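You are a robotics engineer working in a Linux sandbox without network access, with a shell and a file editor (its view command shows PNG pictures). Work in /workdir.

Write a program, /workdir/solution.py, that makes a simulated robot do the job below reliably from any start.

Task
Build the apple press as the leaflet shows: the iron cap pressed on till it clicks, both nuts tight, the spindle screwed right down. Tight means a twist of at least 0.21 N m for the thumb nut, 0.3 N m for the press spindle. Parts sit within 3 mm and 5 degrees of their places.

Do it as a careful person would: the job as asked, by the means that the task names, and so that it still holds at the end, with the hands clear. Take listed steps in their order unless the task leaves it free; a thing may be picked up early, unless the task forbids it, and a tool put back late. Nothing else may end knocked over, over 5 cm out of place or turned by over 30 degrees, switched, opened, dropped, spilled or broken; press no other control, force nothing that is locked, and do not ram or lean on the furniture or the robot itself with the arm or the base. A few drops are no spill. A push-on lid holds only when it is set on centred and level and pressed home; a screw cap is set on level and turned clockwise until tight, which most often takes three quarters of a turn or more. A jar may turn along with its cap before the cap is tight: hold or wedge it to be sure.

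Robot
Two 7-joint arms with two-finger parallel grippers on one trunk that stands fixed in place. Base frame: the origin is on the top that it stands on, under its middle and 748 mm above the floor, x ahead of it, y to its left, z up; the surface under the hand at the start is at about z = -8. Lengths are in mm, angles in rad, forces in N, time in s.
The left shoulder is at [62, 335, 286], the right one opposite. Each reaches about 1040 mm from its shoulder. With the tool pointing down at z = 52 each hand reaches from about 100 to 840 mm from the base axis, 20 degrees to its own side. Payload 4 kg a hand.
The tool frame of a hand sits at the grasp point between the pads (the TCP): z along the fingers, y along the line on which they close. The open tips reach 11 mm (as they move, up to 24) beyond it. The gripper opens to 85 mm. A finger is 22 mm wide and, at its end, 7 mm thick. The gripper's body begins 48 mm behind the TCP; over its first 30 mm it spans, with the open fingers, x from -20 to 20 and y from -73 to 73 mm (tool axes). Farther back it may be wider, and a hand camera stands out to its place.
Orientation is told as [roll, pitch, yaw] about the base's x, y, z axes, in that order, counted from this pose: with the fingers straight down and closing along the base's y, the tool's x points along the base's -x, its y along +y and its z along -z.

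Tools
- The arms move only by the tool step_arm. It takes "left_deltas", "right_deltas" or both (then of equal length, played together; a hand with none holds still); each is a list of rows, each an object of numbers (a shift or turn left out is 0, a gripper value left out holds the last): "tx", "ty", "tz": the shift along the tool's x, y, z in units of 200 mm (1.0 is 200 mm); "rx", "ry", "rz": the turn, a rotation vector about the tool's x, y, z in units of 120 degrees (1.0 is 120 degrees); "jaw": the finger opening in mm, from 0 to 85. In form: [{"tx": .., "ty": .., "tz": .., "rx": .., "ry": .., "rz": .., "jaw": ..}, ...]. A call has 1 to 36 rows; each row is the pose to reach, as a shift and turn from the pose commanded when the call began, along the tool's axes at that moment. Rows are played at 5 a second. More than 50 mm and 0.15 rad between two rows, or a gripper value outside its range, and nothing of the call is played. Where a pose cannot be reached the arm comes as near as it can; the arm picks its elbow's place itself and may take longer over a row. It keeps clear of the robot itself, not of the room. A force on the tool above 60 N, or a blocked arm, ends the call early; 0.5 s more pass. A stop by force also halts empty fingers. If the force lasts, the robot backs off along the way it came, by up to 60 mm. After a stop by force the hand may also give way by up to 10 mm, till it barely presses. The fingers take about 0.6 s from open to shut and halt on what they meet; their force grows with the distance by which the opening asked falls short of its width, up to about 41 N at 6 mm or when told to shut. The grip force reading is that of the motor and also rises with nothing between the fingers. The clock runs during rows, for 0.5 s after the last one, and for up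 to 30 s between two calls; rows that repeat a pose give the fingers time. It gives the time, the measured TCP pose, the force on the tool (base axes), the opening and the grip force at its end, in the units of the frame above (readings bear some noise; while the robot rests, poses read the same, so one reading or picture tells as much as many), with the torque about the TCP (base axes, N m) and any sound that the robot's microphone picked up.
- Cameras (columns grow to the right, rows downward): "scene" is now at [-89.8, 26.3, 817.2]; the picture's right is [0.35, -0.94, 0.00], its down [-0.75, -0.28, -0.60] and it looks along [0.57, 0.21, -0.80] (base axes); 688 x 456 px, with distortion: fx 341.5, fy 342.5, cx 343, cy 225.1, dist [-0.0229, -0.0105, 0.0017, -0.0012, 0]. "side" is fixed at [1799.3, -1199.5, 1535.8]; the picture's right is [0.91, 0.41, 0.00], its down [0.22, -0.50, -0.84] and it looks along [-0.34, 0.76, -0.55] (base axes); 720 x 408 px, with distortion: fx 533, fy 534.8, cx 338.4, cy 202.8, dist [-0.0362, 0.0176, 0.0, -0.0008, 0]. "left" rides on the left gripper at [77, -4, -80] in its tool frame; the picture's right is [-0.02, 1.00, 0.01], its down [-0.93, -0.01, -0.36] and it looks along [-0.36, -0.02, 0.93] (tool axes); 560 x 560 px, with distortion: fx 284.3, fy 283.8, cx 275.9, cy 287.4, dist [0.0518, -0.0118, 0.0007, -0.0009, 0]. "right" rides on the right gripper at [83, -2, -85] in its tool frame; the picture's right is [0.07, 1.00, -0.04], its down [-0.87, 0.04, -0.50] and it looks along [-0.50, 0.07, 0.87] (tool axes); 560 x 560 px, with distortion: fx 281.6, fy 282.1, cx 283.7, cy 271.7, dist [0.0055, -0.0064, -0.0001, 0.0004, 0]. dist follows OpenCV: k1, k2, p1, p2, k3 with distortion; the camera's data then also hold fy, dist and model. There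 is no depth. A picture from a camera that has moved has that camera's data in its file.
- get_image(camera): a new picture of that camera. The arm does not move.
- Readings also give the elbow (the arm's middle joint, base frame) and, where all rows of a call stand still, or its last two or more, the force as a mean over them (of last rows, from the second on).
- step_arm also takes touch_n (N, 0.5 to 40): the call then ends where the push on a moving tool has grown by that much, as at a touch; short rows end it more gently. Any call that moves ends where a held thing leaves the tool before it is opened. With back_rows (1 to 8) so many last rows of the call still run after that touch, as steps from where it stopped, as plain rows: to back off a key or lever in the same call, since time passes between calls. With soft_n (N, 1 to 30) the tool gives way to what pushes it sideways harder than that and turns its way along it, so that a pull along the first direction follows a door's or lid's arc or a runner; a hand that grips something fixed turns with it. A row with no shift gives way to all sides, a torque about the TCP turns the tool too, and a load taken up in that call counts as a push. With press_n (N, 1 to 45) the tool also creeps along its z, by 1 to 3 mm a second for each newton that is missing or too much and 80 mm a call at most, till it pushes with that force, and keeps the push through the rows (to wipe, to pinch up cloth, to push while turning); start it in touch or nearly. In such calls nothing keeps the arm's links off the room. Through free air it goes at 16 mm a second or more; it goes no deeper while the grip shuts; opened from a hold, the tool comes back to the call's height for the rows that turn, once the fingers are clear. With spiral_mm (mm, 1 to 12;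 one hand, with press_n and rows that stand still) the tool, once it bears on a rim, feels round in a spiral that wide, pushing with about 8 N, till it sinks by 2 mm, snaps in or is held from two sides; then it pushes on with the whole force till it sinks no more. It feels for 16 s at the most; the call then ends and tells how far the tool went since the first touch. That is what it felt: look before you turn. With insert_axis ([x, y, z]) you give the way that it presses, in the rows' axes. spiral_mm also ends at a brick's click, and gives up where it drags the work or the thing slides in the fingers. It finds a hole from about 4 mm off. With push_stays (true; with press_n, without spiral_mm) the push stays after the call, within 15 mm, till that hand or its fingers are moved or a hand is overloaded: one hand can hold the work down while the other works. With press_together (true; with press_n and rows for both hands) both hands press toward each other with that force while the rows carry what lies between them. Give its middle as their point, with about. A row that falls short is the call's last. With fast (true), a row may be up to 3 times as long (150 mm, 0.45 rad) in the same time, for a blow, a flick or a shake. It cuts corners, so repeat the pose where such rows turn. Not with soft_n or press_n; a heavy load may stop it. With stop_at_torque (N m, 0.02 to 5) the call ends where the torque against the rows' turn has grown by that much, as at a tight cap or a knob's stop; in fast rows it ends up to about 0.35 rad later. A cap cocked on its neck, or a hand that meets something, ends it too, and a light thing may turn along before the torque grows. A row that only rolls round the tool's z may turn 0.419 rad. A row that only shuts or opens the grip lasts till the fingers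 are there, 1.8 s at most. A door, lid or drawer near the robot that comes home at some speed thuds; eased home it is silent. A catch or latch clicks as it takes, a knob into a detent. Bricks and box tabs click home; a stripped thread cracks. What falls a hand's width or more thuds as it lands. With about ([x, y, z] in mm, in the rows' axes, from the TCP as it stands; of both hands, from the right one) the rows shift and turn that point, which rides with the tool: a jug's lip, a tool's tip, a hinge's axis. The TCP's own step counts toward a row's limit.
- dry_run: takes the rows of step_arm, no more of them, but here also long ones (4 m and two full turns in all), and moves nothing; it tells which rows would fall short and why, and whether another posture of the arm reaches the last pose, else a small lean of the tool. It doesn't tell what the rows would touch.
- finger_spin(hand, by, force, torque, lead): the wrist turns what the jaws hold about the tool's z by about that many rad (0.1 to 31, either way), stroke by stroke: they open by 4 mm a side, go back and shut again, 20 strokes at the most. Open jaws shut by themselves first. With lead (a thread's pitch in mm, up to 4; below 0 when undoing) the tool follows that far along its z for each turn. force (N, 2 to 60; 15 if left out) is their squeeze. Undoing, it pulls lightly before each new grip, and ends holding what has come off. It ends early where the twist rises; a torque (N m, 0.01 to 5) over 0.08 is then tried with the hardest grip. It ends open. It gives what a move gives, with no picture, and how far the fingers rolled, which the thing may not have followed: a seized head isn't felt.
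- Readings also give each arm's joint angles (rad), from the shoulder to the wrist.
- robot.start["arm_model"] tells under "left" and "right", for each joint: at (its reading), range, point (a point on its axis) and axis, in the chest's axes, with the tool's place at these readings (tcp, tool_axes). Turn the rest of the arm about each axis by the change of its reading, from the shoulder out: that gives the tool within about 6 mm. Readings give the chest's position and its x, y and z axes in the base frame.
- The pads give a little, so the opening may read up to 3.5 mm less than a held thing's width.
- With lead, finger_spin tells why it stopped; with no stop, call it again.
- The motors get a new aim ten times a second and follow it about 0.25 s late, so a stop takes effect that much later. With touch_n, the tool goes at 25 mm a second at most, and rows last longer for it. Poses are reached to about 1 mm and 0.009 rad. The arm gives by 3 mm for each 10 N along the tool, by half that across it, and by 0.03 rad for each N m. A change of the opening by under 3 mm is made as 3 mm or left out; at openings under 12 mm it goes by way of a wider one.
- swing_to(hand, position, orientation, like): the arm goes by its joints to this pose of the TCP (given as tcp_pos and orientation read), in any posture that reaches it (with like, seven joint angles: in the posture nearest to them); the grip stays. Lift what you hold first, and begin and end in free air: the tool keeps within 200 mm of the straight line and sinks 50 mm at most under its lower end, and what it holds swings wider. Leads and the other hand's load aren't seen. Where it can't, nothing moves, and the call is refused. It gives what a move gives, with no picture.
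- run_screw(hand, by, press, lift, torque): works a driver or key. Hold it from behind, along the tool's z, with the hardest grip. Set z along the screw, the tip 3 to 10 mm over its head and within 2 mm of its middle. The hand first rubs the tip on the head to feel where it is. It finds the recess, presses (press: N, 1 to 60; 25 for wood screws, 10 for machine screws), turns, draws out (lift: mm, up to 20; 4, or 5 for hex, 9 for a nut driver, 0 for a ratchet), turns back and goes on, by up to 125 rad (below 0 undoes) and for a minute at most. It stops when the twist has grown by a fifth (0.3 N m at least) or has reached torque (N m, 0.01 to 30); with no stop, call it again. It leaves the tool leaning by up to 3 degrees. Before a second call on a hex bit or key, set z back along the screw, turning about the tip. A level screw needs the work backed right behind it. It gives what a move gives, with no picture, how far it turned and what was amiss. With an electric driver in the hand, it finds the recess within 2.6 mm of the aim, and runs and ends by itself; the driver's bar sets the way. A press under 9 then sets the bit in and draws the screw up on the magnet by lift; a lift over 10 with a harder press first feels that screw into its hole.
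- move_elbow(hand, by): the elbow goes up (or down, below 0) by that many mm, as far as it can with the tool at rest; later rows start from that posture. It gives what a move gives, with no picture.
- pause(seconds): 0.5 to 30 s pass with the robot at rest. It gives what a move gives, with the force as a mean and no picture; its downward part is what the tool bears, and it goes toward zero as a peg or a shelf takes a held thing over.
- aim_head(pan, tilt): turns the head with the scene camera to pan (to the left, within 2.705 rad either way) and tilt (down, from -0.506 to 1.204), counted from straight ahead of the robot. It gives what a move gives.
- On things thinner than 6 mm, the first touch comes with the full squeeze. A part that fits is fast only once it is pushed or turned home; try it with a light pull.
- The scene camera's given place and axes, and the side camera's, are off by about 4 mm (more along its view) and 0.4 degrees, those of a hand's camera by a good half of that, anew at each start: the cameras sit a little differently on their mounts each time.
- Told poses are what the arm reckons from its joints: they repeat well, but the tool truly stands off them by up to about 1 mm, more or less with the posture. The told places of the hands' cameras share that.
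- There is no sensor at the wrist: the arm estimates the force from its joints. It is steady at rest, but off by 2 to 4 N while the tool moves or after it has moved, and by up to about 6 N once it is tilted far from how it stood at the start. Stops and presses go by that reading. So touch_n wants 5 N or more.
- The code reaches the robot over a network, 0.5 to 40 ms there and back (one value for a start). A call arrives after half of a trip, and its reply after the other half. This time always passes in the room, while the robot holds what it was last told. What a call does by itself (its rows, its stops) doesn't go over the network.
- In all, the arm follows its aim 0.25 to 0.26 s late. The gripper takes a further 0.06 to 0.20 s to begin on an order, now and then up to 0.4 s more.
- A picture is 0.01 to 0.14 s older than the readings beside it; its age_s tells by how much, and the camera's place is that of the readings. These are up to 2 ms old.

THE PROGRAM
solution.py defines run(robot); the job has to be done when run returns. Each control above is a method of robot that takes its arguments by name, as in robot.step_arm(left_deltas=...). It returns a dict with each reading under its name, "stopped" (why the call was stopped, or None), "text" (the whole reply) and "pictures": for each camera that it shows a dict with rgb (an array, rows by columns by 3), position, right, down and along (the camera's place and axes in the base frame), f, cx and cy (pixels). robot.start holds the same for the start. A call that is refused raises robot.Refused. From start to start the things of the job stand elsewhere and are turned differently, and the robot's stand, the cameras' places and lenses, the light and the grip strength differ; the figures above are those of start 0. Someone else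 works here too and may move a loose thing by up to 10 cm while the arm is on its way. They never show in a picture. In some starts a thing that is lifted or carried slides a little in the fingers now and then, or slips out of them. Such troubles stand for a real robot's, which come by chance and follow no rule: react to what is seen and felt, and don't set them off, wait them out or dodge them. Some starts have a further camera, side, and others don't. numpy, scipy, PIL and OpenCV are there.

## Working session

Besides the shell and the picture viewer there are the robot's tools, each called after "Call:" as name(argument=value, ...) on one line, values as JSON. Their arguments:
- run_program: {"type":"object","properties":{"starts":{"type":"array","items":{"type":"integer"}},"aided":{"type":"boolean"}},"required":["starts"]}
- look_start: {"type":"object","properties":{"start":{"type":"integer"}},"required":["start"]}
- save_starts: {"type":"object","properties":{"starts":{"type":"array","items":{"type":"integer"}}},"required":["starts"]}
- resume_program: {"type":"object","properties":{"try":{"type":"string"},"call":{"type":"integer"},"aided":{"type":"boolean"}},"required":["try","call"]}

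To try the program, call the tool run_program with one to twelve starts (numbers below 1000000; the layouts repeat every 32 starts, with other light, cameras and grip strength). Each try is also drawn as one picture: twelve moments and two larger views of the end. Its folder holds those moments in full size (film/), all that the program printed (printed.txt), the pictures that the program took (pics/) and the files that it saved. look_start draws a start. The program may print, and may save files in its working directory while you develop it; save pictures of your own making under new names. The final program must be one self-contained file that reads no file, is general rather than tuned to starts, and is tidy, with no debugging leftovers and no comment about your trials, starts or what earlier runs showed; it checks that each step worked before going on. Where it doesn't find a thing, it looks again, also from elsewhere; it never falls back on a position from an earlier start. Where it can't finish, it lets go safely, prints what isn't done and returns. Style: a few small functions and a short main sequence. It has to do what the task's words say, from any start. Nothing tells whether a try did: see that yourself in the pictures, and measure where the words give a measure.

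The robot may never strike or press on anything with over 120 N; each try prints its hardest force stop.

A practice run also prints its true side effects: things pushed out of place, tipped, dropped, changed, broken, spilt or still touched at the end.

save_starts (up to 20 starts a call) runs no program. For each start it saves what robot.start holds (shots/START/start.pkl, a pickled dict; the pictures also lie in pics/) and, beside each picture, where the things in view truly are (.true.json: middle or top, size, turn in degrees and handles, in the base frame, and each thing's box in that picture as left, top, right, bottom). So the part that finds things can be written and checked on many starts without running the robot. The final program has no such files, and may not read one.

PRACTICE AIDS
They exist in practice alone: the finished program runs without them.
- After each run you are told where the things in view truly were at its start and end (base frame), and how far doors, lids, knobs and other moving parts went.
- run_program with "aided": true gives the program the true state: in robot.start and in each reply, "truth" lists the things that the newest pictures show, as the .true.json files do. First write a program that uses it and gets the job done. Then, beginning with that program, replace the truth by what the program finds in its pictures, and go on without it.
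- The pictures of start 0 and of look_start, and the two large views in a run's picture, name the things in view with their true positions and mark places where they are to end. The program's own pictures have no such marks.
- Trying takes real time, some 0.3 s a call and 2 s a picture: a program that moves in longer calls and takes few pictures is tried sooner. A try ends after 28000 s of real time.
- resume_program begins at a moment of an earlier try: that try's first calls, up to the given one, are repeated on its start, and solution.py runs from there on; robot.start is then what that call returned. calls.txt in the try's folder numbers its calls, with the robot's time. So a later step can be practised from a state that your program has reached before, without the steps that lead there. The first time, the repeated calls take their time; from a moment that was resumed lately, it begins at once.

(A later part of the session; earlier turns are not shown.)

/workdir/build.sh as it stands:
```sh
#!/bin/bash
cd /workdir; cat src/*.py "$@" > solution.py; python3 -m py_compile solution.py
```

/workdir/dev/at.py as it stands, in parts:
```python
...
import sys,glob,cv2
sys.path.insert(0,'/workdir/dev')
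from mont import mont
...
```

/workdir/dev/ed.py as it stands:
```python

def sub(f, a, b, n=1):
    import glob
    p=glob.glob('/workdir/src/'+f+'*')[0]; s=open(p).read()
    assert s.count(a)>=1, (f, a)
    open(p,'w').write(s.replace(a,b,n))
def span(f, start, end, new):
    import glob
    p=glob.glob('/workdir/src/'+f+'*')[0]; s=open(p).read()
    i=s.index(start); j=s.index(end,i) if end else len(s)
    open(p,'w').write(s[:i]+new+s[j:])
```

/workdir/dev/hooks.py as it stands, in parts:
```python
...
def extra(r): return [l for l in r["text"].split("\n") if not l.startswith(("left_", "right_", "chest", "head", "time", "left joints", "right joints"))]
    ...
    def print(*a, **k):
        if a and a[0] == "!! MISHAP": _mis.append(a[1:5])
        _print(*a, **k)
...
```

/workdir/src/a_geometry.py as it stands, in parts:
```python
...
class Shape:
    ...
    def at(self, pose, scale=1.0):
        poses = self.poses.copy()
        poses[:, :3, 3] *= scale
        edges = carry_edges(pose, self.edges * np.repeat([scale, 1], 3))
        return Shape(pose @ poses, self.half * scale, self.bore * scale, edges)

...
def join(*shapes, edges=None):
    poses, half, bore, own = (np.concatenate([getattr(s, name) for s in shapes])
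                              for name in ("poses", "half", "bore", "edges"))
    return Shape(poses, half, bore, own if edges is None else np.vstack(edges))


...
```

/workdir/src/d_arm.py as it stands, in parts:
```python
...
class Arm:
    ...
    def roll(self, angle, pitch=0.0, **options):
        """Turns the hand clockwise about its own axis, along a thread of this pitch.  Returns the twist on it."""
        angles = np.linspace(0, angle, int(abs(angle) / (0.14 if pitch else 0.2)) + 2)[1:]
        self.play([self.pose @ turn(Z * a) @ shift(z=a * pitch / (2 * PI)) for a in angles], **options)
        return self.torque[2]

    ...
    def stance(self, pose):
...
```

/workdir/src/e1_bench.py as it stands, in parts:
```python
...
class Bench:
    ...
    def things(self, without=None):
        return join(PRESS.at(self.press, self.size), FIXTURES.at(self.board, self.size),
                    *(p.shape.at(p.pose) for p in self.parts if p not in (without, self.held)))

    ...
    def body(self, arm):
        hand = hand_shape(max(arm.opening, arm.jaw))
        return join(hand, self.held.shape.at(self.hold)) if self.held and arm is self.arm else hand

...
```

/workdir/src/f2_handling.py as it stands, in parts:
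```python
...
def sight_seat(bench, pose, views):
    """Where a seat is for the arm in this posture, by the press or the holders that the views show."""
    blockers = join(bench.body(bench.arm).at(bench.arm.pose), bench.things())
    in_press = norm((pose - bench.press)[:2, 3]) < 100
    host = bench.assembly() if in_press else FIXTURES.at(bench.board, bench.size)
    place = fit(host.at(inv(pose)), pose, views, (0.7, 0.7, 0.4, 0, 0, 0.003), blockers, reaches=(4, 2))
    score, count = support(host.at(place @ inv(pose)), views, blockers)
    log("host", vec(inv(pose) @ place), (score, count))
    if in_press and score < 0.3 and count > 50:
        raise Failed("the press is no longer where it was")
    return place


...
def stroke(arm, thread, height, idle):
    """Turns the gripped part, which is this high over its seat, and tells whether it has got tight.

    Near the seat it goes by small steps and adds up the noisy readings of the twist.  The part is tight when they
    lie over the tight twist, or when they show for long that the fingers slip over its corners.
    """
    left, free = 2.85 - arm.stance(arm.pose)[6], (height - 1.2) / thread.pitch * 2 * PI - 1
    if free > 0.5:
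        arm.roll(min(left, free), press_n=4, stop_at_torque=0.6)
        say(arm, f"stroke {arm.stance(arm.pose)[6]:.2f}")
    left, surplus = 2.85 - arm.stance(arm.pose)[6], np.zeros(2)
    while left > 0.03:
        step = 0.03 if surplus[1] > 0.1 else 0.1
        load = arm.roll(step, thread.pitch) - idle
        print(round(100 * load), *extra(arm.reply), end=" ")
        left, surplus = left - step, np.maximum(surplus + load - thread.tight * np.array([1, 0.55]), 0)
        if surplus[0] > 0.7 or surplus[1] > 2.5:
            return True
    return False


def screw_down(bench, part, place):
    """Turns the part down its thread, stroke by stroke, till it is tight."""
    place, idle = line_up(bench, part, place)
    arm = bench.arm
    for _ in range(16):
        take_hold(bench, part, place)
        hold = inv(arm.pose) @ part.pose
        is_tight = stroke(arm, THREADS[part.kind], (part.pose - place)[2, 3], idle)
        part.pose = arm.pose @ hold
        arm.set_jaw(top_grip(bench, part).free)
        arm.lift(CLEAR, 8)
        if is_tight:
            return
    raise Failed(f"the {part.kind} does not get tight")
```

```bash
cd /workdir && cut -c1-230 runs/024_start45/printed.txt | head -70 | grep -v stroke
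```

```text
== nut left 0 0 0.0 True
       pregrasp [-0.44 -0.03 -0.03  0.01  0.01 -0.  ] (0.55, 89)
 711.6 at [ 0.26  0.53 -0.32 -0.22  0.11 -0.26] f [-1.3  0.  -1.3] t [-0.18 -0.45 -0.04] o 45.2 0.0 []
 713.0 shut 27.6 [ 0.26  0.43 -0.02 -0.16  0.21 -0.26] f [-0.6  0.  -0.9] t [-0.12 -0.3  -0.03] o 28.4 22.3 []
       hold [ 0.37  0.09 -0.84 -0.01 -0.13  0.  ] 0.61
       host [0. 0. 0. 0. 0. 0.] (0.0, 0)
       down [-0.05  0.01  0.84  0.01  0.02  0.06] [-0.1  0.7  0.2]
       host [-0.  0.  0.  0.  0. -0.] (0.0, 0)
       idle -0.08 left
       host [-0.  0.  0.  0.  0. -0.] (0.0, 0)
       stands [  0.04  -0.06   7.49  -0.03  -0.09 162.07] [-0.05  0.05 -1.35 -0.06  0.01  0.  ] 0.7
 758.3 hold 3 [ 0.16 -0.05  0.3  -0.47 -0.22  0.14] f [ 0.5  0.7 -0.4] t [-0.09 -0.43 -0.13] o 27.5 21.7 []
       stands [  -0.05   -0.01    6.87    0.01    0.01 -139.11] [ 0.04 -0.03  0.78 -0.01  0.01 -0.  ] 0.69
 780.1 hold 3 [0.16 0.45 0.32 0.04 0.33 0.38] f [ 0.   0.5 -1.6] t [-0.08 -0.13 -0.2 ] o 27.5 21.6 []
       stands [ -0.06   0.04   6.    -0.02   0.02 -79.52] [-0.05 -0.05  0.73 -0.03 -0.    0.  ] 0.66
 801.1 hold 1 [ 0.36 -0.25  0.69 -0.04 -0.2  -0.01] f [-0.6  0.2 -0.1] t [-0.12 -0.3  -0.17] o 27.5 22.1 []
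       stands [ -0.17   0.11   4.96  -0.01  -0.03 -18.9 ] [-0.2   0.05  0.75 -0.   -0.03 -0.  ] 0.65
 823.5 hold 3 [ 0.46  0.05  0.43 -0.32  0.29 -0.06] f [ 0.9  0.3 -1.1] t [ 0.03 -0.26 -0.05] o 27.5 22.0 []
       stands [ 0.05 -0.07  4.04  0.06  0.02 41.21] [-0.01 -0.09  0.58  0.06 -0.    0.  ] 0.66
 845.4 hold 3 [ 0.26  0.45  0.25 -0.31 -0.01 -0.16] f [-2.  -0.4 -0.9] t [-0.1  -0.28  0.11] o 27.5 21.2 []
       stands [  0.02  -0.1    2.73   0.1   -0.03 101.43] [-0.1   0.    0.29  0.04 -0.08  0.  ] 0.63
 867.8 hold 3 [ 0.26 -0.25 -0.94  0.47 -0.48 -0.09] f [-1.1 -1.  -1.5] t [ 0.11 -0.29  0.02] o 27.5 22.1 []
       stands [  0.01  -0.02   2.05   0.09  -0.02 160.45] [-0.02  0.01  1.02  0.   -0.06  0.  ] 0.66
 889.8 hold 3 [ 0.36 -0.05 -0.86  0.17 -0.11 -0.19] f [ 0.2 -0.1 -0.7] t [ 0.02 -0.25 -0.02] o 27.5 22.0 []
6 15 10 -4 5 3 16 10 12 9 -6 -23 4 -7 2 3 2 0 -5 5        stands [   0.22   -0.16    0.91   -0.08    0.13 -141.87] [-0.07  0.26  0.96 -0.11 -0.02  0.  ] 0.66
 921.2 hold 0 [ 0.16  0.25 -0.22 -0.27 -0.15  0.07] f [-1.6 -0.6 -1.5] t [ 0.13 -0.21  0.07] o 27.5 21.8 []
9 -1 -11 24 23 8 12 9 6 13 -5 13 -9 -15 15 15 5 -1 19 17 37 24 7 -1 15 -6 20 -10 0 -14 5 3 2 21 15 9 18 -3 -5 -12 12 4 8 24 9 10 10 -1 10 12 7 10 9 7 12 3 19 4 17 27 7 9 10 -1 3 8 1 -1 -9 0 9 -7 -12 6        stands [  -0.08   -0.0
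 986.4 hold 2 [ 0.36  0.05 -0.37 -0.23  0.17  0.11] f [-0.1 -0.6 -0.7] t [-0.05 -0.27 -0.17] o 27.5 21.4 []
23 18 2 -6 8 14 0 -12 -10 16 23 1 33 27 37 17 33 36 18 1 26 7 17 0 24 16 5 5 14 3 11 10 18 40 41 53        seated [  0.33   0.4    0.01  -0.11   0.22 148.77] 0.63
== nut left 0 0 0.0 True
       pregrasp [-0.04  0.42 -0.03  0.01 -0.01  0.  ] (0.59, 89)
1026.8 at [ 0.53  0.03  0.31 -0.34  0.   -0.09] f [ 0.3 -0.7 -1.7] t [-0.11 -0.02 -0.12] o 45.2 0.0 []
1028.4 shut 27.6 [ 0.53  0.03  0.51 -0.39 -0.1  -0.09] f [ 0.2 -0.8 -1.6] t [-0.11 -0.03 -0.11] o 28.4 21.3 []
       hold [-0.26  0.03  0.4   0.01  0.39 -0.  ] 0.62
       host [0. 0. 0. 0. 0. 0.] (0.0, 0)
       down [ 0.65  0.55  1.   -0.18 -0.16  0.01] [ 0.3  0.6 -1.4]
       host [ 0.  0.  0.  0.  0. -0.] (0.0, 0)
       idle -0.06 left
       host [ 0.  0.  0.  0.  0. -0.] (0.0, 0)
       stands [-0.05 -0.07  8.11  0.06 -0.06 72.01] [-0.08  0.02 -0.88  0.01 -0.08 -0.  ] 0.65
1071.2 hold 3 [-0.02 -0.42  0.48 -0.16 -0.07 -0.32] f [ 0.   0.2 -2.2] t [-0.2  -0.22 -0.21] o 28.1 21.8 []
       stands [ -0.22   0.03   6.56  -0.09  -0.04 111.83] [ 0.11  0.19  0.25 -0.07  0.04 -0.  ] 0.63
1094.4 hold 3 [-0.32  0.48  1.03 -0.22 -0.13 -0.26] f [ 1.  -0.1 -1.8] t [-0.09 -0.01  0.15] o 27.5 21.7 []
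       stands [ -0.19  -0.01   5.49  -0.12   0.03 171.6 ] [0.19 0.04 0.53 0.01 0.08 0.  ] 0.65
1114.6 hold 0 [-0.02  0.18  0.1  -0.13  0.16 -0.13] f [ 0.7  1.2 -1. ] t [-0.28 -0.17  0.19] o 27.5 21.8 []
       stands [  -0.1    -0.27    4.56    0.12    0.03 -128.55] [0.27 0.09 0.47 0.02 0.1  0.  ] 0.6
1136.3 hold 3 [-0.22 -0.62  0.13 -0.11 -0.01 -0.  ] f [ 1.2  0.3 -1.3] t [-0.26  0.1  -0.1 ] o 27.5 21.6 []
       stands [ -0.17   0.06   3.71   0.02  -0.09 -68.84] [-0.12 -0.13  0.65  0.07 -0.06 -0.  ] 0.59
1156.1 hold 0 [ 0.08  0.18 -0.02 -0.25  0.27 -0.11] f [-1.9  1.1 -1.5] t [-0.28 -0.05 -0.14] o 27.5 22.0 []
       stands [-0.14  0.07  2.79 -0.04 -0.07 -8.22] [-0.15  0.05  0.38 -0.03 -0.07  0.  ] 0.59
1176.1 hold 1 [-0.02 -0.22  0.5   0.12 -0.1   0.02] f [ 0.5  0.2 -2.2] t [-0.08  0.06  0.02] o 27.5 22.2 []
       stands [-0.15 -0.03  1.13 -0.06 -0.05 51.03] [-0.12  0.1  -0.06 -0.07 -0.02  0.  ] 0.6
1196.2 hold 1 [-0.22 -0.12  0.57  0.4   0.03 -0.03] f [ 0.4 -0.6 -1.9] t [-0.01  0.   -0.13] o 27.5 21.9 []
-2 -3 -8 1 11 13 10 -3 11 6 -7 -1 5 8 -1 -4 -12 10 13 8 21 12 14 25 1 8 18 -7 17 12 5 19 9 3 15 11 8 1 -6 15 -1 0 7 7 11 14 9 9 -11 -9 -13 5 9 -5 4 9        stands [ -0.04  -0.19   0.74  -0.01  -0.07 110.1 ] [-0.16  0.1   0.81 -0.
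1247.8 hold 0 [ 0.08 -0.12 -0.35  0.22 -0.34 -0.05] f [ 0.7 -0.2 -1. ] t [ 0.02 -0.02  0.02] o 27.5 21.4 []
-4 4 5 -5 7 -8 17 9 4 12 -7 2 -4 0 6 1 -4 8 3 6 -8 -10 9 12 16 8 5 11 3 6 -18 0 8 3 16 2 17 3 17 -8 5 11 26 11 -5 -3 1 0 8 3 -11 -5 12 -6 8 -4 -31 14 18        stands [ -0.1   -0.09  -0.7   -0.04  -0.02 140.01] [ 0.02  0.14 -0.54 
1302.2 hold 0 [-0.02  0.18  0.1   0.09 -0.14  0.1 ] f [ 0.  -0.7 -1.8] t [-0.02  0.05 -0.16] o 27.5 22.5 []
```

View /workdir/runs/024_start45/film.png

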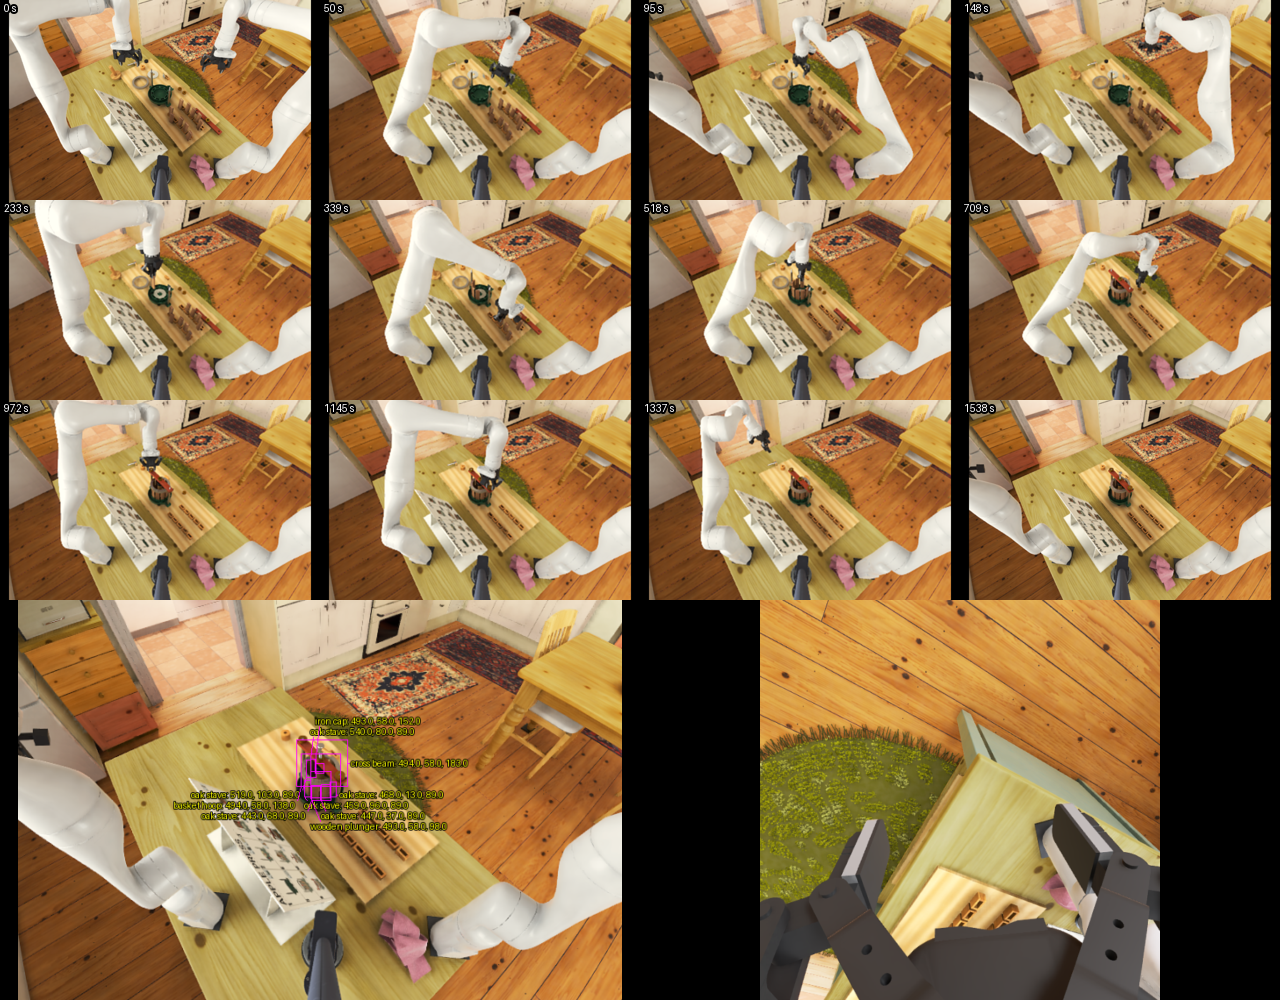

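```bash
cd /workdir && python3 - <<'EOF'
import sys; sys.path.insert(0,'/workdir/dev')
from ed import *
sub('f2','''    blockers = join(bench.body(bench.arm).at(bench.arm.pose), bench.things())
''','''    blockers = bench.things()
    if bench.held:
        blockers = join(blockers, bench.held.shape.at(bench.arm.pose @ bench.hold))
''')
span('f2','    left, surplus = 2.85 - arm','def screw_down','''    left, surplus, narrowest = 2.85 - arm.stance(arm.pose)[6], np.zeros(2), arm.opening
    while left > 0.03:
        step = 0.03 if surplus[1] > 0.1 else 0.1
        load = arm.roll(step, thread.pitch) - idle
        print(f"{100 * load:.0f}" + "^" * (arm.opening > narrowest + 0.25), *extra(arm.reply), end=" ")
        left, narrowest = left - step, min(narrowest, arm.opening)
        surplus = np.maximum(surplus + load - thread.tight * np.array([1.2, 0.6]), 0)
        if surplus[0] > 0.6 or surplus[1] > 2 and arm.opening > narrowest + 0.25:
            return True
    return False


''')
sub('f2','lie over the tight twist, or when they show for long that the fingers slip over its corners.','lie well over the tight twist, or when they stay high for long and the part prises the fingers open.')
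EOF
./build.sh dev/hooks.py && cd dev && timeout 900 python3 t15.py 021_start40 021_start44 2>&1 | cut -c1-600 | tail
```

```text
The above exception was the direct cause of the following exception:

Traceback (most recent call last):
  File "/workdir/dev/t15.py", line 21, in <module>
    for r in Pool(2).imap(one,runs): print(r,flush=True)
             ~~~~~~~~~~~~^^^^^^^^^^
FileNotFoundError: [Errno 2] No such file or directory: '../runs/021_start40/parts.pkl'
```

```bash
cd /workdir/dev && cat t15.py t20.py; nproc; ls ../runs/*/parts.pkl | tr '\n' ' '
```

```text
# offline dry run of the planner
from S import *
from multiprocessing import Pool
cv2.setNumThreads(1)
def one(r):
    b=bench_of(r); b.parts=[Part(k,p,b.size) for k,p in pickle.load(open(f'../runs/{r}/parts.pkl','rb'))]; b.arms[0].calibrated=True
    out=[r[4:]]; t0=time.process_time()
    for kind,seat in leaflet(b):
        for n in range(4):
            P=sorted((p for p in b.parts if p.kind==kind and not p.built_in),key=lambda p:norm(p.pose[:3,3]-seat.pose[:3,3]))
            if not P: out.append(kind+':MISSING'); break
            t=time.process_time()
            try: m,last=next_move(b,P,seat)
            except Failed as e: out.append(kind+':FAIL'); P[0].pose=seat.pose; P[0].built_in=True; break
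            s0,s1=round(slant(m.part.pose@m.grip.pose)/DEG),round(slant(m.seat.pose@m.grip.pose)/DEG); t=time.process_time()-t
            out.append(kind[:2]+m.arm.side[0].upper()+(f'{s0}/{s1}' if max(s0,s1)>4 else '')+(f'c{m.grip.cost:.0f}' if m.grip.cost else '')+('' if last else '>')+(f'({t:.0f}s)' if t>5 else ''))
            b.arm=m.arm; m.arm.calibrated=True; m.part.pose=m.seat.pose
            if last: m.part.built_in=True; break
    return ' '.join(out)+f' {time.process_time()-t0:.0f}s'
runs=sys.argv[1:] or [r.split('/')[2] for r in sorted(glob.glob('../runs/01[01]_*/parts.pkl'))]
for r in Pool(2).imap(one,runs): print(r,flush=True)
from S import *
from multiprocessing import Pool
import io,contextlib
cv2.setNumThreads(1)
H={'stave':57.5,'ring':4.4,'sieve':22,'hoop':8.5,'plunger':58,'beam':11,'cap':7.3}
def one(r):
    b=bench_of(r); f=io.StringIO(); t=time.process_time()
    with contextlib.redirect_stdout(f): take_stock(b,b.views)
    pickle.dump([(p.kind,p.pose) for p in b.parts],open(f'../runs/{r}/parts.pkl','wb'))
    err=[]
    for q in truth(b.n%32):
        k=NAMES.get(q['name'])
        P=[p for p in b.parts if p.kind==k]
        if P:
            d=lambda p:norm((carry(p.pose,Z*H[k]*b.size)-q['centre'])[:2]); p=min(P,key=d); tl=np.arccos(min(1,p.pose[2,2]))/DEG
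            if d(p)>2.5 or abs(tl-q.get('tilt',0))>2: err.append(f"{k}:{d(p):.1f}mm,{tl:.0f}/{q.get('tilt',0)}")
    err+=[f"nut{np.arccos(min(1,p.pose[2,2]))/DEG:.0f}" for p in b.parts if p.kind=='nut' and p.pose[2,2]<0.9995]
    err+=[f"sp z{p.pose[2,3]-b.press[2,3]:.1f} {p.pose[2,0]:.2f} {p.pose[2,2]:.2f}" for p in b.parts if p.kind=='spindle']
    return r[9:]+f' n={len(b.parts)} '+' '.join(l.split()[1][:3]+l.split()[2][1:] for l in f.getvalue().splitlines())+f' {" ".join(err)} {time.process_time()-t:.0f}s'
for r in Pool(2).imap(one,sys.argv[1:]): print(r.replace('np.float64',''),flush=True)
2
../runs/010_start0/parts.pkl ../runs/010_start13/parts.pkl ../runs/010_start2/parts.pkl ../runs/011_start14/parts.pkl ../runs/011_start16/parts.pkl ../runs/011_start21/parts.pkl ../runs/011_start23/parts.pkl ../runs/011_start28/parts.pkl ../runs/011_start29/parts.pkl ../runs/011_start5/parts.pkl ../runs/011_start6/parts.pkl ../runs/011_start7/parts.pkl ../runs/019_start32/parts.pkl ../runs/019_start33/parts.pkl ../runs/019_start34/parts.pkl ../runs/019_start35/parts.pkl ../runs/019_start36/parts.pkl ../runs/019_start39/parts.pkl 
```

```bash
cd /workdir/dev && sed -i 's/try: m,last=next_move(b,P,seat)/try: m,last=next_move(b,P,seat._replace(pose=mouth(kind,seat.pose)))/' t15.py && timeout 280 python3 t20.py 021_start40 020_start1 2>&1 | cut -c1-400; timeout 290 python3 t15.py 021_start40 020_start1 019_start34 011_start23 2>&1 | cut -c1-400 | tail
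```

```text
40 n=19 hoo.72 bea.57 rin.74 plu.58 sta.52 cap.49 nut.48 nut.41 spi.44 sie.44 sp z-0.2 -0.00 1.00 90s
1 n=19 hoo.7 bea.7 rin.69 plu.54 sta.53 cap.65 nut.62 nut.53 spi.32 sie.58 sp z5.4 -0.06 0.08 90s
start40 siL riLc1 stL stL stL stL stL stL stL stL stL15/15 stL hoL plL caL beR15/15c1 nuL nuL spL 18s
start1 siL riLc1 stL stL stL stL stL stL stL stL stL stL hoL plL caL beL nuL nuL spL10/9c4>(19s) spL0/85c2 40s
start34 siL riRc3>(7s) riRc1 stR stR stR stR stR stR stR stR stR15/15 stR hoR plR caRc1 beL30/30c1 nuL nuL spR2/85c2 31s
start23 siL riLc1 stR15/15 stR stR stR stR stR stR stR30/30 stR30/30 stave:MISSING hoR plR9/0 caRc1 beR45/45c2 nuL nuR spR2/85c2 25s
```

Call:
run_program(starts=[46,47,48,49,50,51,52,53,54,55,56,57])

```text
start 46: the program ran to its end; ended at 1329 s after 860 calls; force stops 0; side effects: none; picture: runs/025_start46/film.png
truly, at the start (base frame, mm): oak stave middle [574.0, -36.0, 58.0], turned -88.0 degrees; oak stave middle [566.0, 22.0, 58.0], turned -81.0 degrees; oak stave middle [592.0, 59.0, 58.0], turned 94.0 degrees; oak stave middle [588.0, 101.0, 58.0], turned -85.0 degrees; oak stave middle [584.0, 144.0, 58.0], turned -85.0 degrees; oak stave middle [502.0, -35.0, 58.0], turned -85.0 degrees; oak stave middle [518.0, 19.0, 58.0], turned -96.0 degrees; oak stave middle [494.0, 50.0, 58.0], turned -85.0 degrees; oak stave middle [491.0, 93.0, 58.0], turned -85.0 degrees; oak stave middle [504.0, 145.0, 58.0], turned -80.0 degrees; drain ring middle [589.0, 514.0, 8.0], turned 102.0 degrees; spout sieve middle [622.0, 417.0, 25.0], turned -75.0 degrees; basket hoop middle [448.0, 502.0, 12.0], turned -78.0 degrees; wooden plunger middle [380.0, 692.0, 54.0], turned -18.0 degrees; cross beam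 middle [655.0, 46.0, 15.0], turned -96.0 degrees; iron cap middle [655.0, 617.0, 11.0], turned -37.0 degrees
truly, at the end (base frame, mm): oak stave middle [561.0, 301.0, 84.0], turned 95.0 degrees; oak stave middle [549.0, 330.0, 84.0], turned 131.0 degrees; oak stave middle [522.0, 345.0, 84.0], turned -13.0 degrees; oak stave middle [491.0, 342.0, 84.0], turned 23.0 degrees; oak stave middle [468.0, 323.0, 84.0], turned 58.0 degrees; oak stave middle [554.0, 271.0, 84.0], turned 59.0 degrees; oak stave middle [530.0, 251.0, 84.0], turned 23.0 degrees; oak stave middle [499.0, 248.0, 84.0], turned 167.0 degrees; oak stave middle [472.0, 264.0, 84.0], turned -49.0 degrees; oak stave middle [461.0, 293.0, 84.0], turned -85.0 degrees; drain ring middle [512.0, 299.0, 35.0], turned 13.0 degrees; spout sieve middle [593.0, 303.0, 51.0], turned -85.0 degrees; basket hoop middle [511.0, 297.0, 132.0], turned 171.0 degrees; wooden plunger middle [512.0, 297.0, 93.0], turned 61.0 degrees; cross beam middle [511.0, 297.0, 176.0], turned -86.0 degrees; iron cap middle [512.0, 297.0, 145.0], turned 71.0 degrees
                                                                                                                                                                                                                                                                                                                                                                                                                                                                                                                                                                                                                                                                                                                                                                                                                                                                                                                                                                                                                                                                                                                                                                                                                                                                                                                          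                                                                                                                                                                                                                                                                                                                                                                                                                                                                                                                                                                                                                                                                                                                                                                                                                                                                                                                                                                                                                                                                                                                                                                                                                   
SUMMARY [] [(598.8, 'heard: snap')] cpu 143 real 2985

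start 47: the program ran to its end; ended at 1568 s after 916 calls; force stops 0; side effects: none; picture: runs/025_start47/film.png
truly, at the start (base frame, mm): oak stave middle [579.0, -179.0, 66.0], turned -75.0 degrees; oak stave middle [599.0, -122.0, 66.0], turned -89.0 degrees; oak stave middle [598.0, -76.0, 66.0], turned 89.0 degrees; oak stave middle [615.0, -23.0, 66.0], turned -81.0 degrees; oak stave middle [596.0, 16.0, 66.0], turned -89.0 degrees; oak stave middle [495.0, -170.0, 66.0], turned 95.0 degrees; oak stave middle [494.0, -124.0, 66.0], turned -89.0 degrees; oak stave middle [493.0, -78.0, 66.0], turned -89.0 degrees; oak stave middle [492.0, -32.0, 66.0], turned -88.0 degrees; oak stave middle [491.0, 14.0, 66.0], turned -89.0 degrees; drain ring middle [631.0, 381.0, 13.0], turned -33.0 degrees; spout sieve middle [700.0, 289.0, 31.0], turned -78.0 degrees; basket hoop middle [406.0, 524.0, 17.0], turned 144.0 degrees; wooden plunger middle [654.0, 582.0, 67.0], turned -86.0 degrees; cross beam middle [689.0, -131.0, 20.0], turned 72.0 degrees; iron cap middle [636.0, 488.0, 16.0], turned -90.0 degrees
truly, at the end (base frame, mm): oak stave middle [582.0, 186.0, 94.0], turned 92.0 degrees; oak stave middle [571.0, 217.0, 94.0], turned 127.0 degrees; oak stave middle [544.0, 236.0, 94.0], turned -17.0 degrees; oak stave middle [510.0, 236.0, 94.0], turned -161.0 degrees; oak stave middle [484.0, 216.0, 94.0], turned 55.0 degrees; oak stave middle [572.0, 153.0, 94.0], turned 55.0 degrees; oak stave middle [545.0, 134.0, 94.0], turned -161.0 degrees; oak stave middle [512.0, 133.0, 94.0], turned -17.0 degrees; oak stave middle [485.0, 153.0, 94.0], turned -53.0 degrees; oak stave middle [474.0, 184.0, 94.0], turned 91.0 degrees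; drain ring middle [529.0, 184.0, 41.0], turned -33.0 degrees; spout sieve middle [616.0, 186.0, 59.0], turned -89.0 degrees; basket hoop middle [528.0, 184.0, 146.0], turned -90.0 degrees; wooden plunger middle [528.0, 185.0, 104.0], turned -87.0 degrees; cross beam middle [528.0, 185.0, 194.0], turned 91.0 degrees; iron cap middle [528.0, 185.0, 160.0], turned -72.0 degrees
                                                                                                                                                                                                                                                                                                                                                                                                                                                                                                                                                                                                                                                                                                                                                                                                                                                                                                                                                                                                                                                                                                                                                                                                                                                                                                                                                                                                                                                                                                                                                                                                                                                                                                                                                                                                                                                                                                                                                                                                                                                                                                    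                                                                                                                                                                                                                                                                                                                       
SUMMARY [(17, 1, "Failed('the nut did not come up')", 936.3)] [(611.1, 'heard: snap'), (936.3, 'stopped in row 7 (left hand): the held thing left ')] cpu 191 real 3444

start 48: the program ran to its end; ended at 1427 s after 910 calls; force stops 0; side effects: none; picture: runs/025_start48/film.png
truly, at the start (base frame, mm): oak stave middle [554.0, -227.0, 60.0], turned -92.0 degrees; oak stave middle [537.0, -186.0, 60.0], turned -97.0 degrees; oak stave middle [532.0, -140.0, 60.0], turned -95.0 degrees; oak stave middle [534.0, -94.0, 60.0], turned -97.0 degrees; oak stave middle [539.0, -46.0, 60.0], turned -101.0 degrees; oak stave middle [455.0, -224.0, 60.0], turned -92.0 degrees; oak stave middle [429.0, -182.0, 60.0], turned -73.0 degrees; oak stave middle [458.0, -137.0, 60.0], turned -92.0 degrees; oak stave middle [440.0, -92.0, 60.0], turned -75.0 degrees; oak stave middle [436.0, -47.0, 60.0], turned -80.0 degrees; drain ring middle [666.0, 488.0, 8.0], turned 147.0 degrees; spout sieve middle [633.0, 201.0, 27.0], turned -101.0 degrees; basket hoop middle [417.0, 277.0, 14.0], turned 52.0 degrees; wooden plunger middle [364.0, 472.0, 57.0], turned 2.0 degrees; cross beam middle [653.0, -132.0, 16.0], turned 89.0 degrees; iron cap middle [696.0, 284.0, 13.0], turned -161.0 degrees
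truly, at the end (base frame, mm): oak stave middle [553.0, 107.0, 86.0], turned 88.0 degrees; oak stave middle [517.0, 60.0, 86.0], turned 16.0 degrees; oak stave middle [520.0, 157.0, 86.0], turned -20.0 degrees; oak stave middle [461.0, 81.0, 86.0], turned -56.0 degrees; oak stave middle [452.0, 111.0, 86.0], turned 87.0 degrees; oak stave middle [542.0, 77.0, 86.0], turned 52.0 degrees; oak stave middle [545.0, 137.0, 86.0], turned 124.0 degrees; oak stave middle [485.0, 61.0, 86.0], turned 159.0 degrees; oak stave middle [489.0, 158.0, 86.0], turned 15.0 degrees; oak stave middle [463.0, 140.0, 86.0], turned -128.0 degrees; drain ring middle [503.0, 111.0, 37.0], turned -106.0 degrees; spout sieve middle [585.0, 105.0, 53.0], turned -92.0 degrees; basket hoop middle [503.0, 109.0, 135.0], turned 145.0 degrees; wooden plunger middle [503.0, 109.0, 96.0], turned 59.0 degrees; cross beam middle [503.0, 109.0, 180.0], turned 88.0 degrees; iron cap middle [503.0, 109.0, 148.0], turned -179.0 degrees
                                                                                                                                                                                                                                                                                                                                                                                                                                                                                                                                                                                                                                                                                                                                                                                                                                                                                                                                                                                                                                                                                                                                                                                                                                                                                                                                                                                                                                        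                                                                                                                                                                                                                                                                                                                                                                                                                                                                                                                                                                                                                                                                                                                                                                                                                                                                                                   
SUMMARY [(12, 1, "Failed('stopped in row 5 (right hand): the held thing left the tool; the commanded pose is now the measured one')", 503.6)] [(503.6, 'stopped in row 5 (right hand): the held thing left'), (660.2, 'heard: snap')] cpu 163 real 3263

start 49: the program ran to its end; ended at 1294 s after 759 calls; force stops 0; side effects: none; picture: runs/025_start49/film.png
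truly, at the start (base frame, mm): oak stave middle [534.0, -165.0, 66.0], turned -89.0 degrees; oak stave middle [514.0, -119.0, 66.0], turned 92.0 degrees; oak stave middle [532.0, -73.0, 66.0], turned -89.0 degrees; oak stave middle [513.0, -22.0, 66.0], turned 103.0 degrees; oak stave middle [548.0, 23.0, 66.0], turned -85.0 degrees; oak stave middle [429.0, -166.0, 66.0], turned -89.0 degrees; oak stave middle [429.0, -121.0, 66.0], turned -89.0 degrees; oak stave middle [428.0, -75.0, 66.0], turned -89.0 degrees; oak stave middle [405.0, -9.0, 66.0], turned 116.0 degrees; oak stave middle [427.0, 16.0, 66.0], turned -89.0 degrees; drain ring middle [668.0, 387.0, 13.0], turned 0.0 degrees; spout sieve middle [595.0, 311.0, 31.0], turned -82.0 degrees; basket hoop middle [402.0, 419.0, 17.0], turned 54.0 degrees; wooden plunger middle [405.0, 570.0, 67.0], turned 44.0 degrees; cross beam middle [616.0, -95.0, 20.0], turned -72.0 degrees; iron cap middle [577.0, 480.0, 16.0], turned -46.0 degrees
truly, at the end (base frame, mm): oak stave middle [517.0, 187.0, 94.0], turned 91.0 degrees; oak stave middle [507.0, 218.0, 94.0], turned -53.0 degrees; oak stave middle [480.0, 237.0, 94.0], turned 163.0 degrees; oak stave middle [447.0, 237.0, 94.0], turned -161.0 degrees; oak stave middle [420.0, 217.0, 94.0], turned -125.0 degrees; oak stave middle [508.0, 155.0, 94.0], turned -125.0 degrees; oak stave middle [481.0, 135.0, 94.0], turned 19.0 degrees; oak stave middle [448.0, 135.0, 94.0], turned -17.0 degrees; oak stave middle [421.0, 155.0, 94.0], turned 127.0 degrees; oak stave middle [410.0, 186.0, 94.0], turned -89.0 degrees; drain ring middle [465.0, 185.0, 41.0], turned 0.0 degrees; spout sieve middle [551.0, 187.0, 59.0], turned -89.0 degrees; basket hoop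 middle [464.0, 186.0, 145.0], turned 72.0 degrees; wooden plunger middle [464.0, 185.0, 104.0], turned -154.0 degrees; cross beam middle [464.0, 186.0, 193.0], turned -89.0 degrees; iron cap middle [464.0, 185.0, 159.0], turned -118.0 degrees
                                                                                                                                                                                                                                                                                                                                                                                                                                                                                                                                                                                                                                                                                                                                                                                                                                                                                                                                                                                                                                                                                                                                                                                                                                                                                                                                                                                                                                                                                                                                                                                                                                                                                                                                                                                                                                                                                                                                                                                                                                                                                                                                                                                                                                            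                                                                                                                                                                                                                                                                                                 
SUMMARY [] [(618.9, 'heard: snap')] cpu 157 real 3036

start 50: the program ran to its end; ended at 546 s after 251 calls; force stops 0; side effects: none; picture: runs/025_start50/film.png
truly, at the start (base frame, mm): oak stave middle [754.0, -215.0, 58.0], turned -48.0 degrees; oak stave middle [710.0, -192.0, 58.0], turned -39.0 degrees; oak stave middle [678.0, -158.0, 58.0], turned 144.0 degrees; oak stave middle [668.0, -120.0, 58.0], turned 134.0 degrees; oak stave middle [632.0, -106.0, 58.0], turned -46.0 degrees; oak stave middle [694.0, -267.0, 58.0], turned -58.0 degrees; oak stave middle [653.0, -249.0, 58.0], turned -48.0 degrees; oak stave middle [625.0, -217.0, 58.0], turned 135.0 degrees; oak stave middle [571.0, -195.0, 58.0], turned -44.0 degrees; oak stave middle [567.0, -154.0, 58.0], turned -48.0 degrees; drain ring middle [448.0, 202.0, 9.0], turned 90.0 degrees; spout sieve middle [511.0, 154.0, 25.0], turned -45.0 degrees; basket hoop middle [325.0, 86.0, 12.0], turned -61.0 degrees; wooden plunger middle [229.0, 216.0, 59.0], turned -130.0 degrees; cross beam middle [746.0, -118.0, 15.0], turned 144.0 degrees; iron cap middle [393.0, 370.0, 11.0], turned -119.0 degrees
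truly, at the end (base frame, mm): oak stave middle [754.0, -215.0, 58.0], turned -48.0 degrees; oak stave middle [710.0, -192.0, 58.0], turned -39.0 degrees; oak stave middle [678.0, -158.0, 58.0], turned 144.0 degrees; oak stave middle [668.0, -120.0, 58.0], turned 134.0 degrees; oak stave middle [632.0, -106.0, 58.0], turned -46.0 degrees; oak stave middle [694.0, -267.0, 58.0], turned -58.0 degrees; oak stave middle [653.0, -249.0, 58.0], turned -48.0 degrees; oak stave middle [625.0, -217.0, 58.0], turned 135.0 degrees; oak stave middle [571.0, -195.0, 58.0], turned -44.0 degrees; oak stave middle [567.0, -154.0, 58.0], turned -48.0 degrees; drain ring middle [448.0, 202.0, 9.0], turned 90.0 degrees; spout sieve middle [579.0, 55.0, 14.0], turned 131.0 degrees; basket hoop middle [325.0, 86.0, 12.0], turned -61.0 degrees; wooden plunger middle [229.0, 216.0, 59.0], turned -130.0 degrees; cross beam middle [746.0, -118.0, 15.0], turned 144.0 degrees; iron cap middle [393.0, 370.0, 11.0], turned -119.0 degrees
                                                                                                                                                                                                                                                                                                                                                                                                                                                                                                                                                                                                                                                                                                                                                                                                                                                                                                                                                                                                                                                                                                                                                                                                                                                                                                                                                                                                                          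                                                                                                                                                                                                                                                                                                                                                                                                                                                                                                                                                                                                                                                                                                                             
SUMMARY [(0, 1, "Failed('the sieve was lost or the arm was blocked')", 173.7), (0, 2, "Failed('the sieve cannot be gripped where it lies')", 224.8), (0, 3, "Failed('the fingers missed the sieve')", 350.4), (0, 4, "Failed('the sieve cannot be gripped where it lies')", 429.6), (0, 5, "Failed('the sieve cannot be gripped where it lies')", 507.7)] [(169.9, 'stopped in row 1 (right hand): the held thing left')] cpu 453 real 1579

start 51: the program ran to its end; ended at 922 s after 441 calls; force stops 0; side effects: none; picture: runs/025_start51/film.png
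truly, at the start (base frame, mm): oak stave middle [752.0, -260.0, 60.0], turned -51.0 degrees; oak stave middle [700.0, -236.0, 60.0], turned -54.0 degrees; oak stave middle [695.0, -188.0, 60.0], turned -51.0 degrees; oak stave middle [667.0, -152.0, 60.0], turned -51.0 degrees; oak stave middle [626.0, -133.0, 60.0], turned -42.0 degrees; oak stave middle [670.0, -325.0, 60.0], turned -51.0 degrees; oak stave middle [642.0, -289.0, 60.0], turned -51.0 degrees; oak stave middle [622.0, -232.0, 60.0], turned -36.0 degrees; oak stave middle [585.0, -217.0, 60.0], turned 133.0 degrees; oak stave middle [556.0, -182.0, 60.0], turned -51.0 degrees; drain ring middle [504.0, 247.0, 7.0], turned -110.0 degrees; spout sieve middle [519.0, 147.0, 24.0], turned -53.0 degrees; basket hoop middle [231.0, 37.0, 8.0], turned 100.0 degrees; wooden plunger middle [217.0, 215.0, 61.0], turned -114.0 degrees; cross beam middle [721.0, -113.0, 13.0], turned -25.0 degrees; iron cap middle [374.0, 313.0, 10.0], turned 40.0 degrees
truly, at the end (base frame, mm): oak stave middle [536.0, -22.0, 87.0], turned -87.0 degrees; oak stave middle [722.0, -195.0, 27.0], turned -81.0 degrees; oak stave middle [463.0, 26.0, 87.0], turned -159.0 degrees; oak stave middle [437.0, 5.0, 87.0], turned 57.0 degrees; oak stave middle [428.0, -26.0, 87.0], turned 93.0 degrees; oak stave middle [496.0, 28.0, 87.0], turned -16.0 degrees; oak stave middle [526.0, -54.0, 87.0], turned -124.0 degrees; oak stave middle [500.0, -74.0, 87.0], turned 21.0 degrees; oak stave middle [467.0, -75.0, 87.0], turned 165.0 degrees; oak stave middle [439.0, -58.0, 87.0], turned 129.0 degrees; drain ring middle [482.0, -25.0, 35.0], turned -3.0 degrees; spout sieve middle [550.0, 31.0, 52.0], turned -51.0 degrees; basket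 hoop middle [231.0, 37.0, 8.0], turned 100.0 degrees; wooden plunger middle [217.0, 215.0, 61.0], turned -114.0 degrees; cross beam middle [721.0, -113.0, 13.0], turned -25.0 degrees; iron cap middle [374.0, 313.0, 10.0], turned 40.0 degrees
                                                                                                                                                                                                                                                                                                                                                                                                                                                                                                                                                                                                                                                                                                                                                                                                                                                                                                                                                                                                                                                                                                                                                                                                                                                                                                                                                                                                                                                                                                                                                                                                                                                                                                                                                                                                                                                                                                                                                                              
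SUMMARY [(8, 1, "Failed('stopped in row 11 (right hand): the held thing left the tool; the commanded pose is now the measured one')", 393.1), (11, 1, "Failed('the stave cannot be gripped where it lies')", 571.5), (11, 2, "Failed('the stave cannot be gripped where it lies')", 643.0), (11, 3, "Failed('the stave cannot be gripped where it lies')", 713.1), (11, 4, "Failed('the stave is no longer where it was')", 835.8), (11, 5, "Failed('the stave cannot be gripped where it lies')", 882.0)] [(393.1, 'heard: thud'), (393.1, 'stopped in row 11 (right hand): the held thing lef')] cpu 511 real 2262

start 52: the program ran to its end; ended at 878 s after 448 calls; force stops 0; side effects: none; picture: runs/025_start52/film.png
truly, at the start (base frame, mm): oak stave middle [576.0, -107.0, 56.0], turned -92.0 degrees; oak stave middle [549.0, -66.0, 56.0], turned -106.0 degrees; oak stave middle [559.0, -2.0, 56.0], turned 97.0 degrees; oak stave middle [577.0, 23.0, 56.0], turned -92.0 degrees; oak stave middle [557.0, 84.0, 56.0], turned -88.0 degrees; oak stave middle [477.0, -107.0, 56.0], turned -90.0 degrees; oak stave middle [453.0, -62.0, 56.0], turned -101.0 degrees; oak stave middle [478.0, -20.0, 56.0], turned -90.0 degrees; oak stave middle [478.0, 24.0, 56.0], turned -90.0 degrees; oak stave middle [452.0, 55.0, 56.0], turned -98.0 degrees; drain ring middle [645.0, 442.0, 6.0], turned -43.0 degrees; spout sieve middle [653.0, 338.0, 22.0], turned -93.0 degrees; basket hoop middle [360.0, 479.0, 6.0], turned 80.0 degrees; wooden plunger middle [373.0, 628.0, 52.0], turned 35.0 degrees; cross beam middle [670.0, -6.0, 12.0], turned -83.0 degrees; iron cap middle [692.0, 594.0, 9.0], turned -34.0 degrees
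truly, at the end (base frame, mm): oak stave middle [560.0, 198.0, 82.0], turned 53.0 degrees; oak stave middle [534.0, 277.0, 82.0], turned 161.0 degrees; oak stave middle [501.0, 180.0, 82.0], turned 161.0 degrees; oak stave middle [502.0, 277.0, 82.0], turned 18.0 degrees; oak stave middle [466.0, 229.0, 82.0], turned 90.0 degrees; oak stave middle [559.0, 258.0, 82.0], turned 125.0 degrees; oak stave middle [533.0, 180.0, 82.0], turned -162.0 degrees; oak stave middle [497.0, 330.0, 42.0], turned 128.0 degrees; oak stave middle [476.0, 199.0, 82.0], turned -55.0 degrees; oak stave middle [477.0, 259.0, 82.0], turned 53.0 degrees; drain ring middle [519.0, 228.0, 32.0], turned -170.0 degrees; spout sieve middle [600.0, 227.0, 49.0], turned 89.0 degrees; basket hoop middle [360.0, 479.0, 6.0], turned 80.0 degrees; wooden plunger middle [372.0, 628.0, 52.0], turned 35.0 degrees; cross beam middle [670.0, -6.0, 12.0], turned -83.0 degrees; iron cap middle [692.0, 594.0, 9.0], turned -34.0 degrees
                                                                                                                                                                                                                                                                                                                                                                                                                                                                                                                                                                                                                                                                                                                                                                                                                                                                                                                                                                                                                                                                                                                                                                                                                                                                                                                                                                                                                                           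                                                                                                                                                                                                                                                                                                                                                                                                                                                                                                                                    
SUMMARY [(7, 1, "Failed('stopped in row 18 (left hand): the held thing left the tool; the commanded pose is now the measured one')", 347.3), (11, 1, "Failed('the stave cannot be gripped where it lies')", 538.6), (11, 2, "Failed('the stave cannot be gripped where it lies')", 606.2), (11, 3, "Failed('the stave is no longer where it was')", 714.2), (11, 4, "Failed('the stave cannot be gripped where it lies')", 768.8), (11, 5, "Failed('the stave cannot be gripped where it lies')", 842.8)] [(347.3, 'heard: thud'), (347.3, 'stopped in row 18 (left hand): the held thing left')] cpu 553 real 2077

start 53: the program ran to its end; ended at 1318 s after 827 calls; force stops 0; side effects: none; picture: runs/025_start53/film.png
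truly, at the start (base frame, mm): oak stave middle [530.0, -61.0, 68.0], turned -99.0 degrees; oak stave middle [524.0, -21.0, 68.0], turned -97.0 degrees; oak stave middle [541.0, 31.0, 68.0], turned -85.0 degrees; oak stave middle [518.0, 77.0, 68.0], turned -77.0 degrees; oak stave middle [532.0, 122.0, 68.0], turned -85.0 degrees; oak stave middle [420.0, -73.0, 68.0], turned -101.0 degrees; oak stave middle [441.0, -24.0, 68.0], turned -85.0 degrees; oak stave middle [437.0, 21.0, 68.0], turned -85.0 degrees; oak stave middle [433.0, 67.0, 68.0], turned -85.0 degrees; oak stave middle [429.0, 112.0, 68.0], turned -85.0 degrees; drain ring middle [582.0, 593.0, 15.0], turned -121.0 degrees; spout sieve middle [585.0, 405.0, 32.0], turned 84.0 degrees; basket hoop middle [378.0, 459.0, 19.0], turned -1.0 degrees; wooden plunger middle [283.0, 655.0, 69.0], turned -53.0 degrees; cross beam middle [659.0, -29.0, 22.0], turned -142.0 degrees; iron cap middle [630.0, 491.0, 18.0], turned -136.0 degrees
truly, at the end (base frame, mm): oak stave middle [498.0, 257.0, 96.0], turned -121.0 degrees; oak stave middle [492.0, 320.0, 96.0], turned 131.0 degrees; oak stave middle [464.0, 337.0, 96.0], turned -13.0 degrees; oak stave middle [412.0, 250.0, 96.0], turned -49.0 degrees; oak stave middle [406.0, 312.0, 96.0], turned 59.0 degrees; oak stave middle [505.0, 290.0, 96.0], turned 95.0 degrees; oak stave middle [473.0, 236.0, 96.0], turned 23.0 degrees; oak stave middle [440.0, 233.0, 96.0], turned -13.0 degrees; oak stave middle [431.0, 334.0, 96.0], turned 23.0 degrees; oak stave middle [399.0, 280.0, 96.0], turned 95.0 degrees; drain ring middle [453.0, 283.0, 43.0], turned -122.0 degrees; spout sieve middle [539.0, 292.0, 60.0], turned -85.0 degrees; basket hoop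 middle [452.0, 284.0, 147.0], turned -86.0 degrees; wooden plunger middle [453.0, 285.0, 105.0], turned -162.0 degrees; cross beam middle [453.0, 285.0, 194.0], turned 95.0 degrees; iron cap middle [453.0, 285.0, 161.0], turned -118.0 degrees
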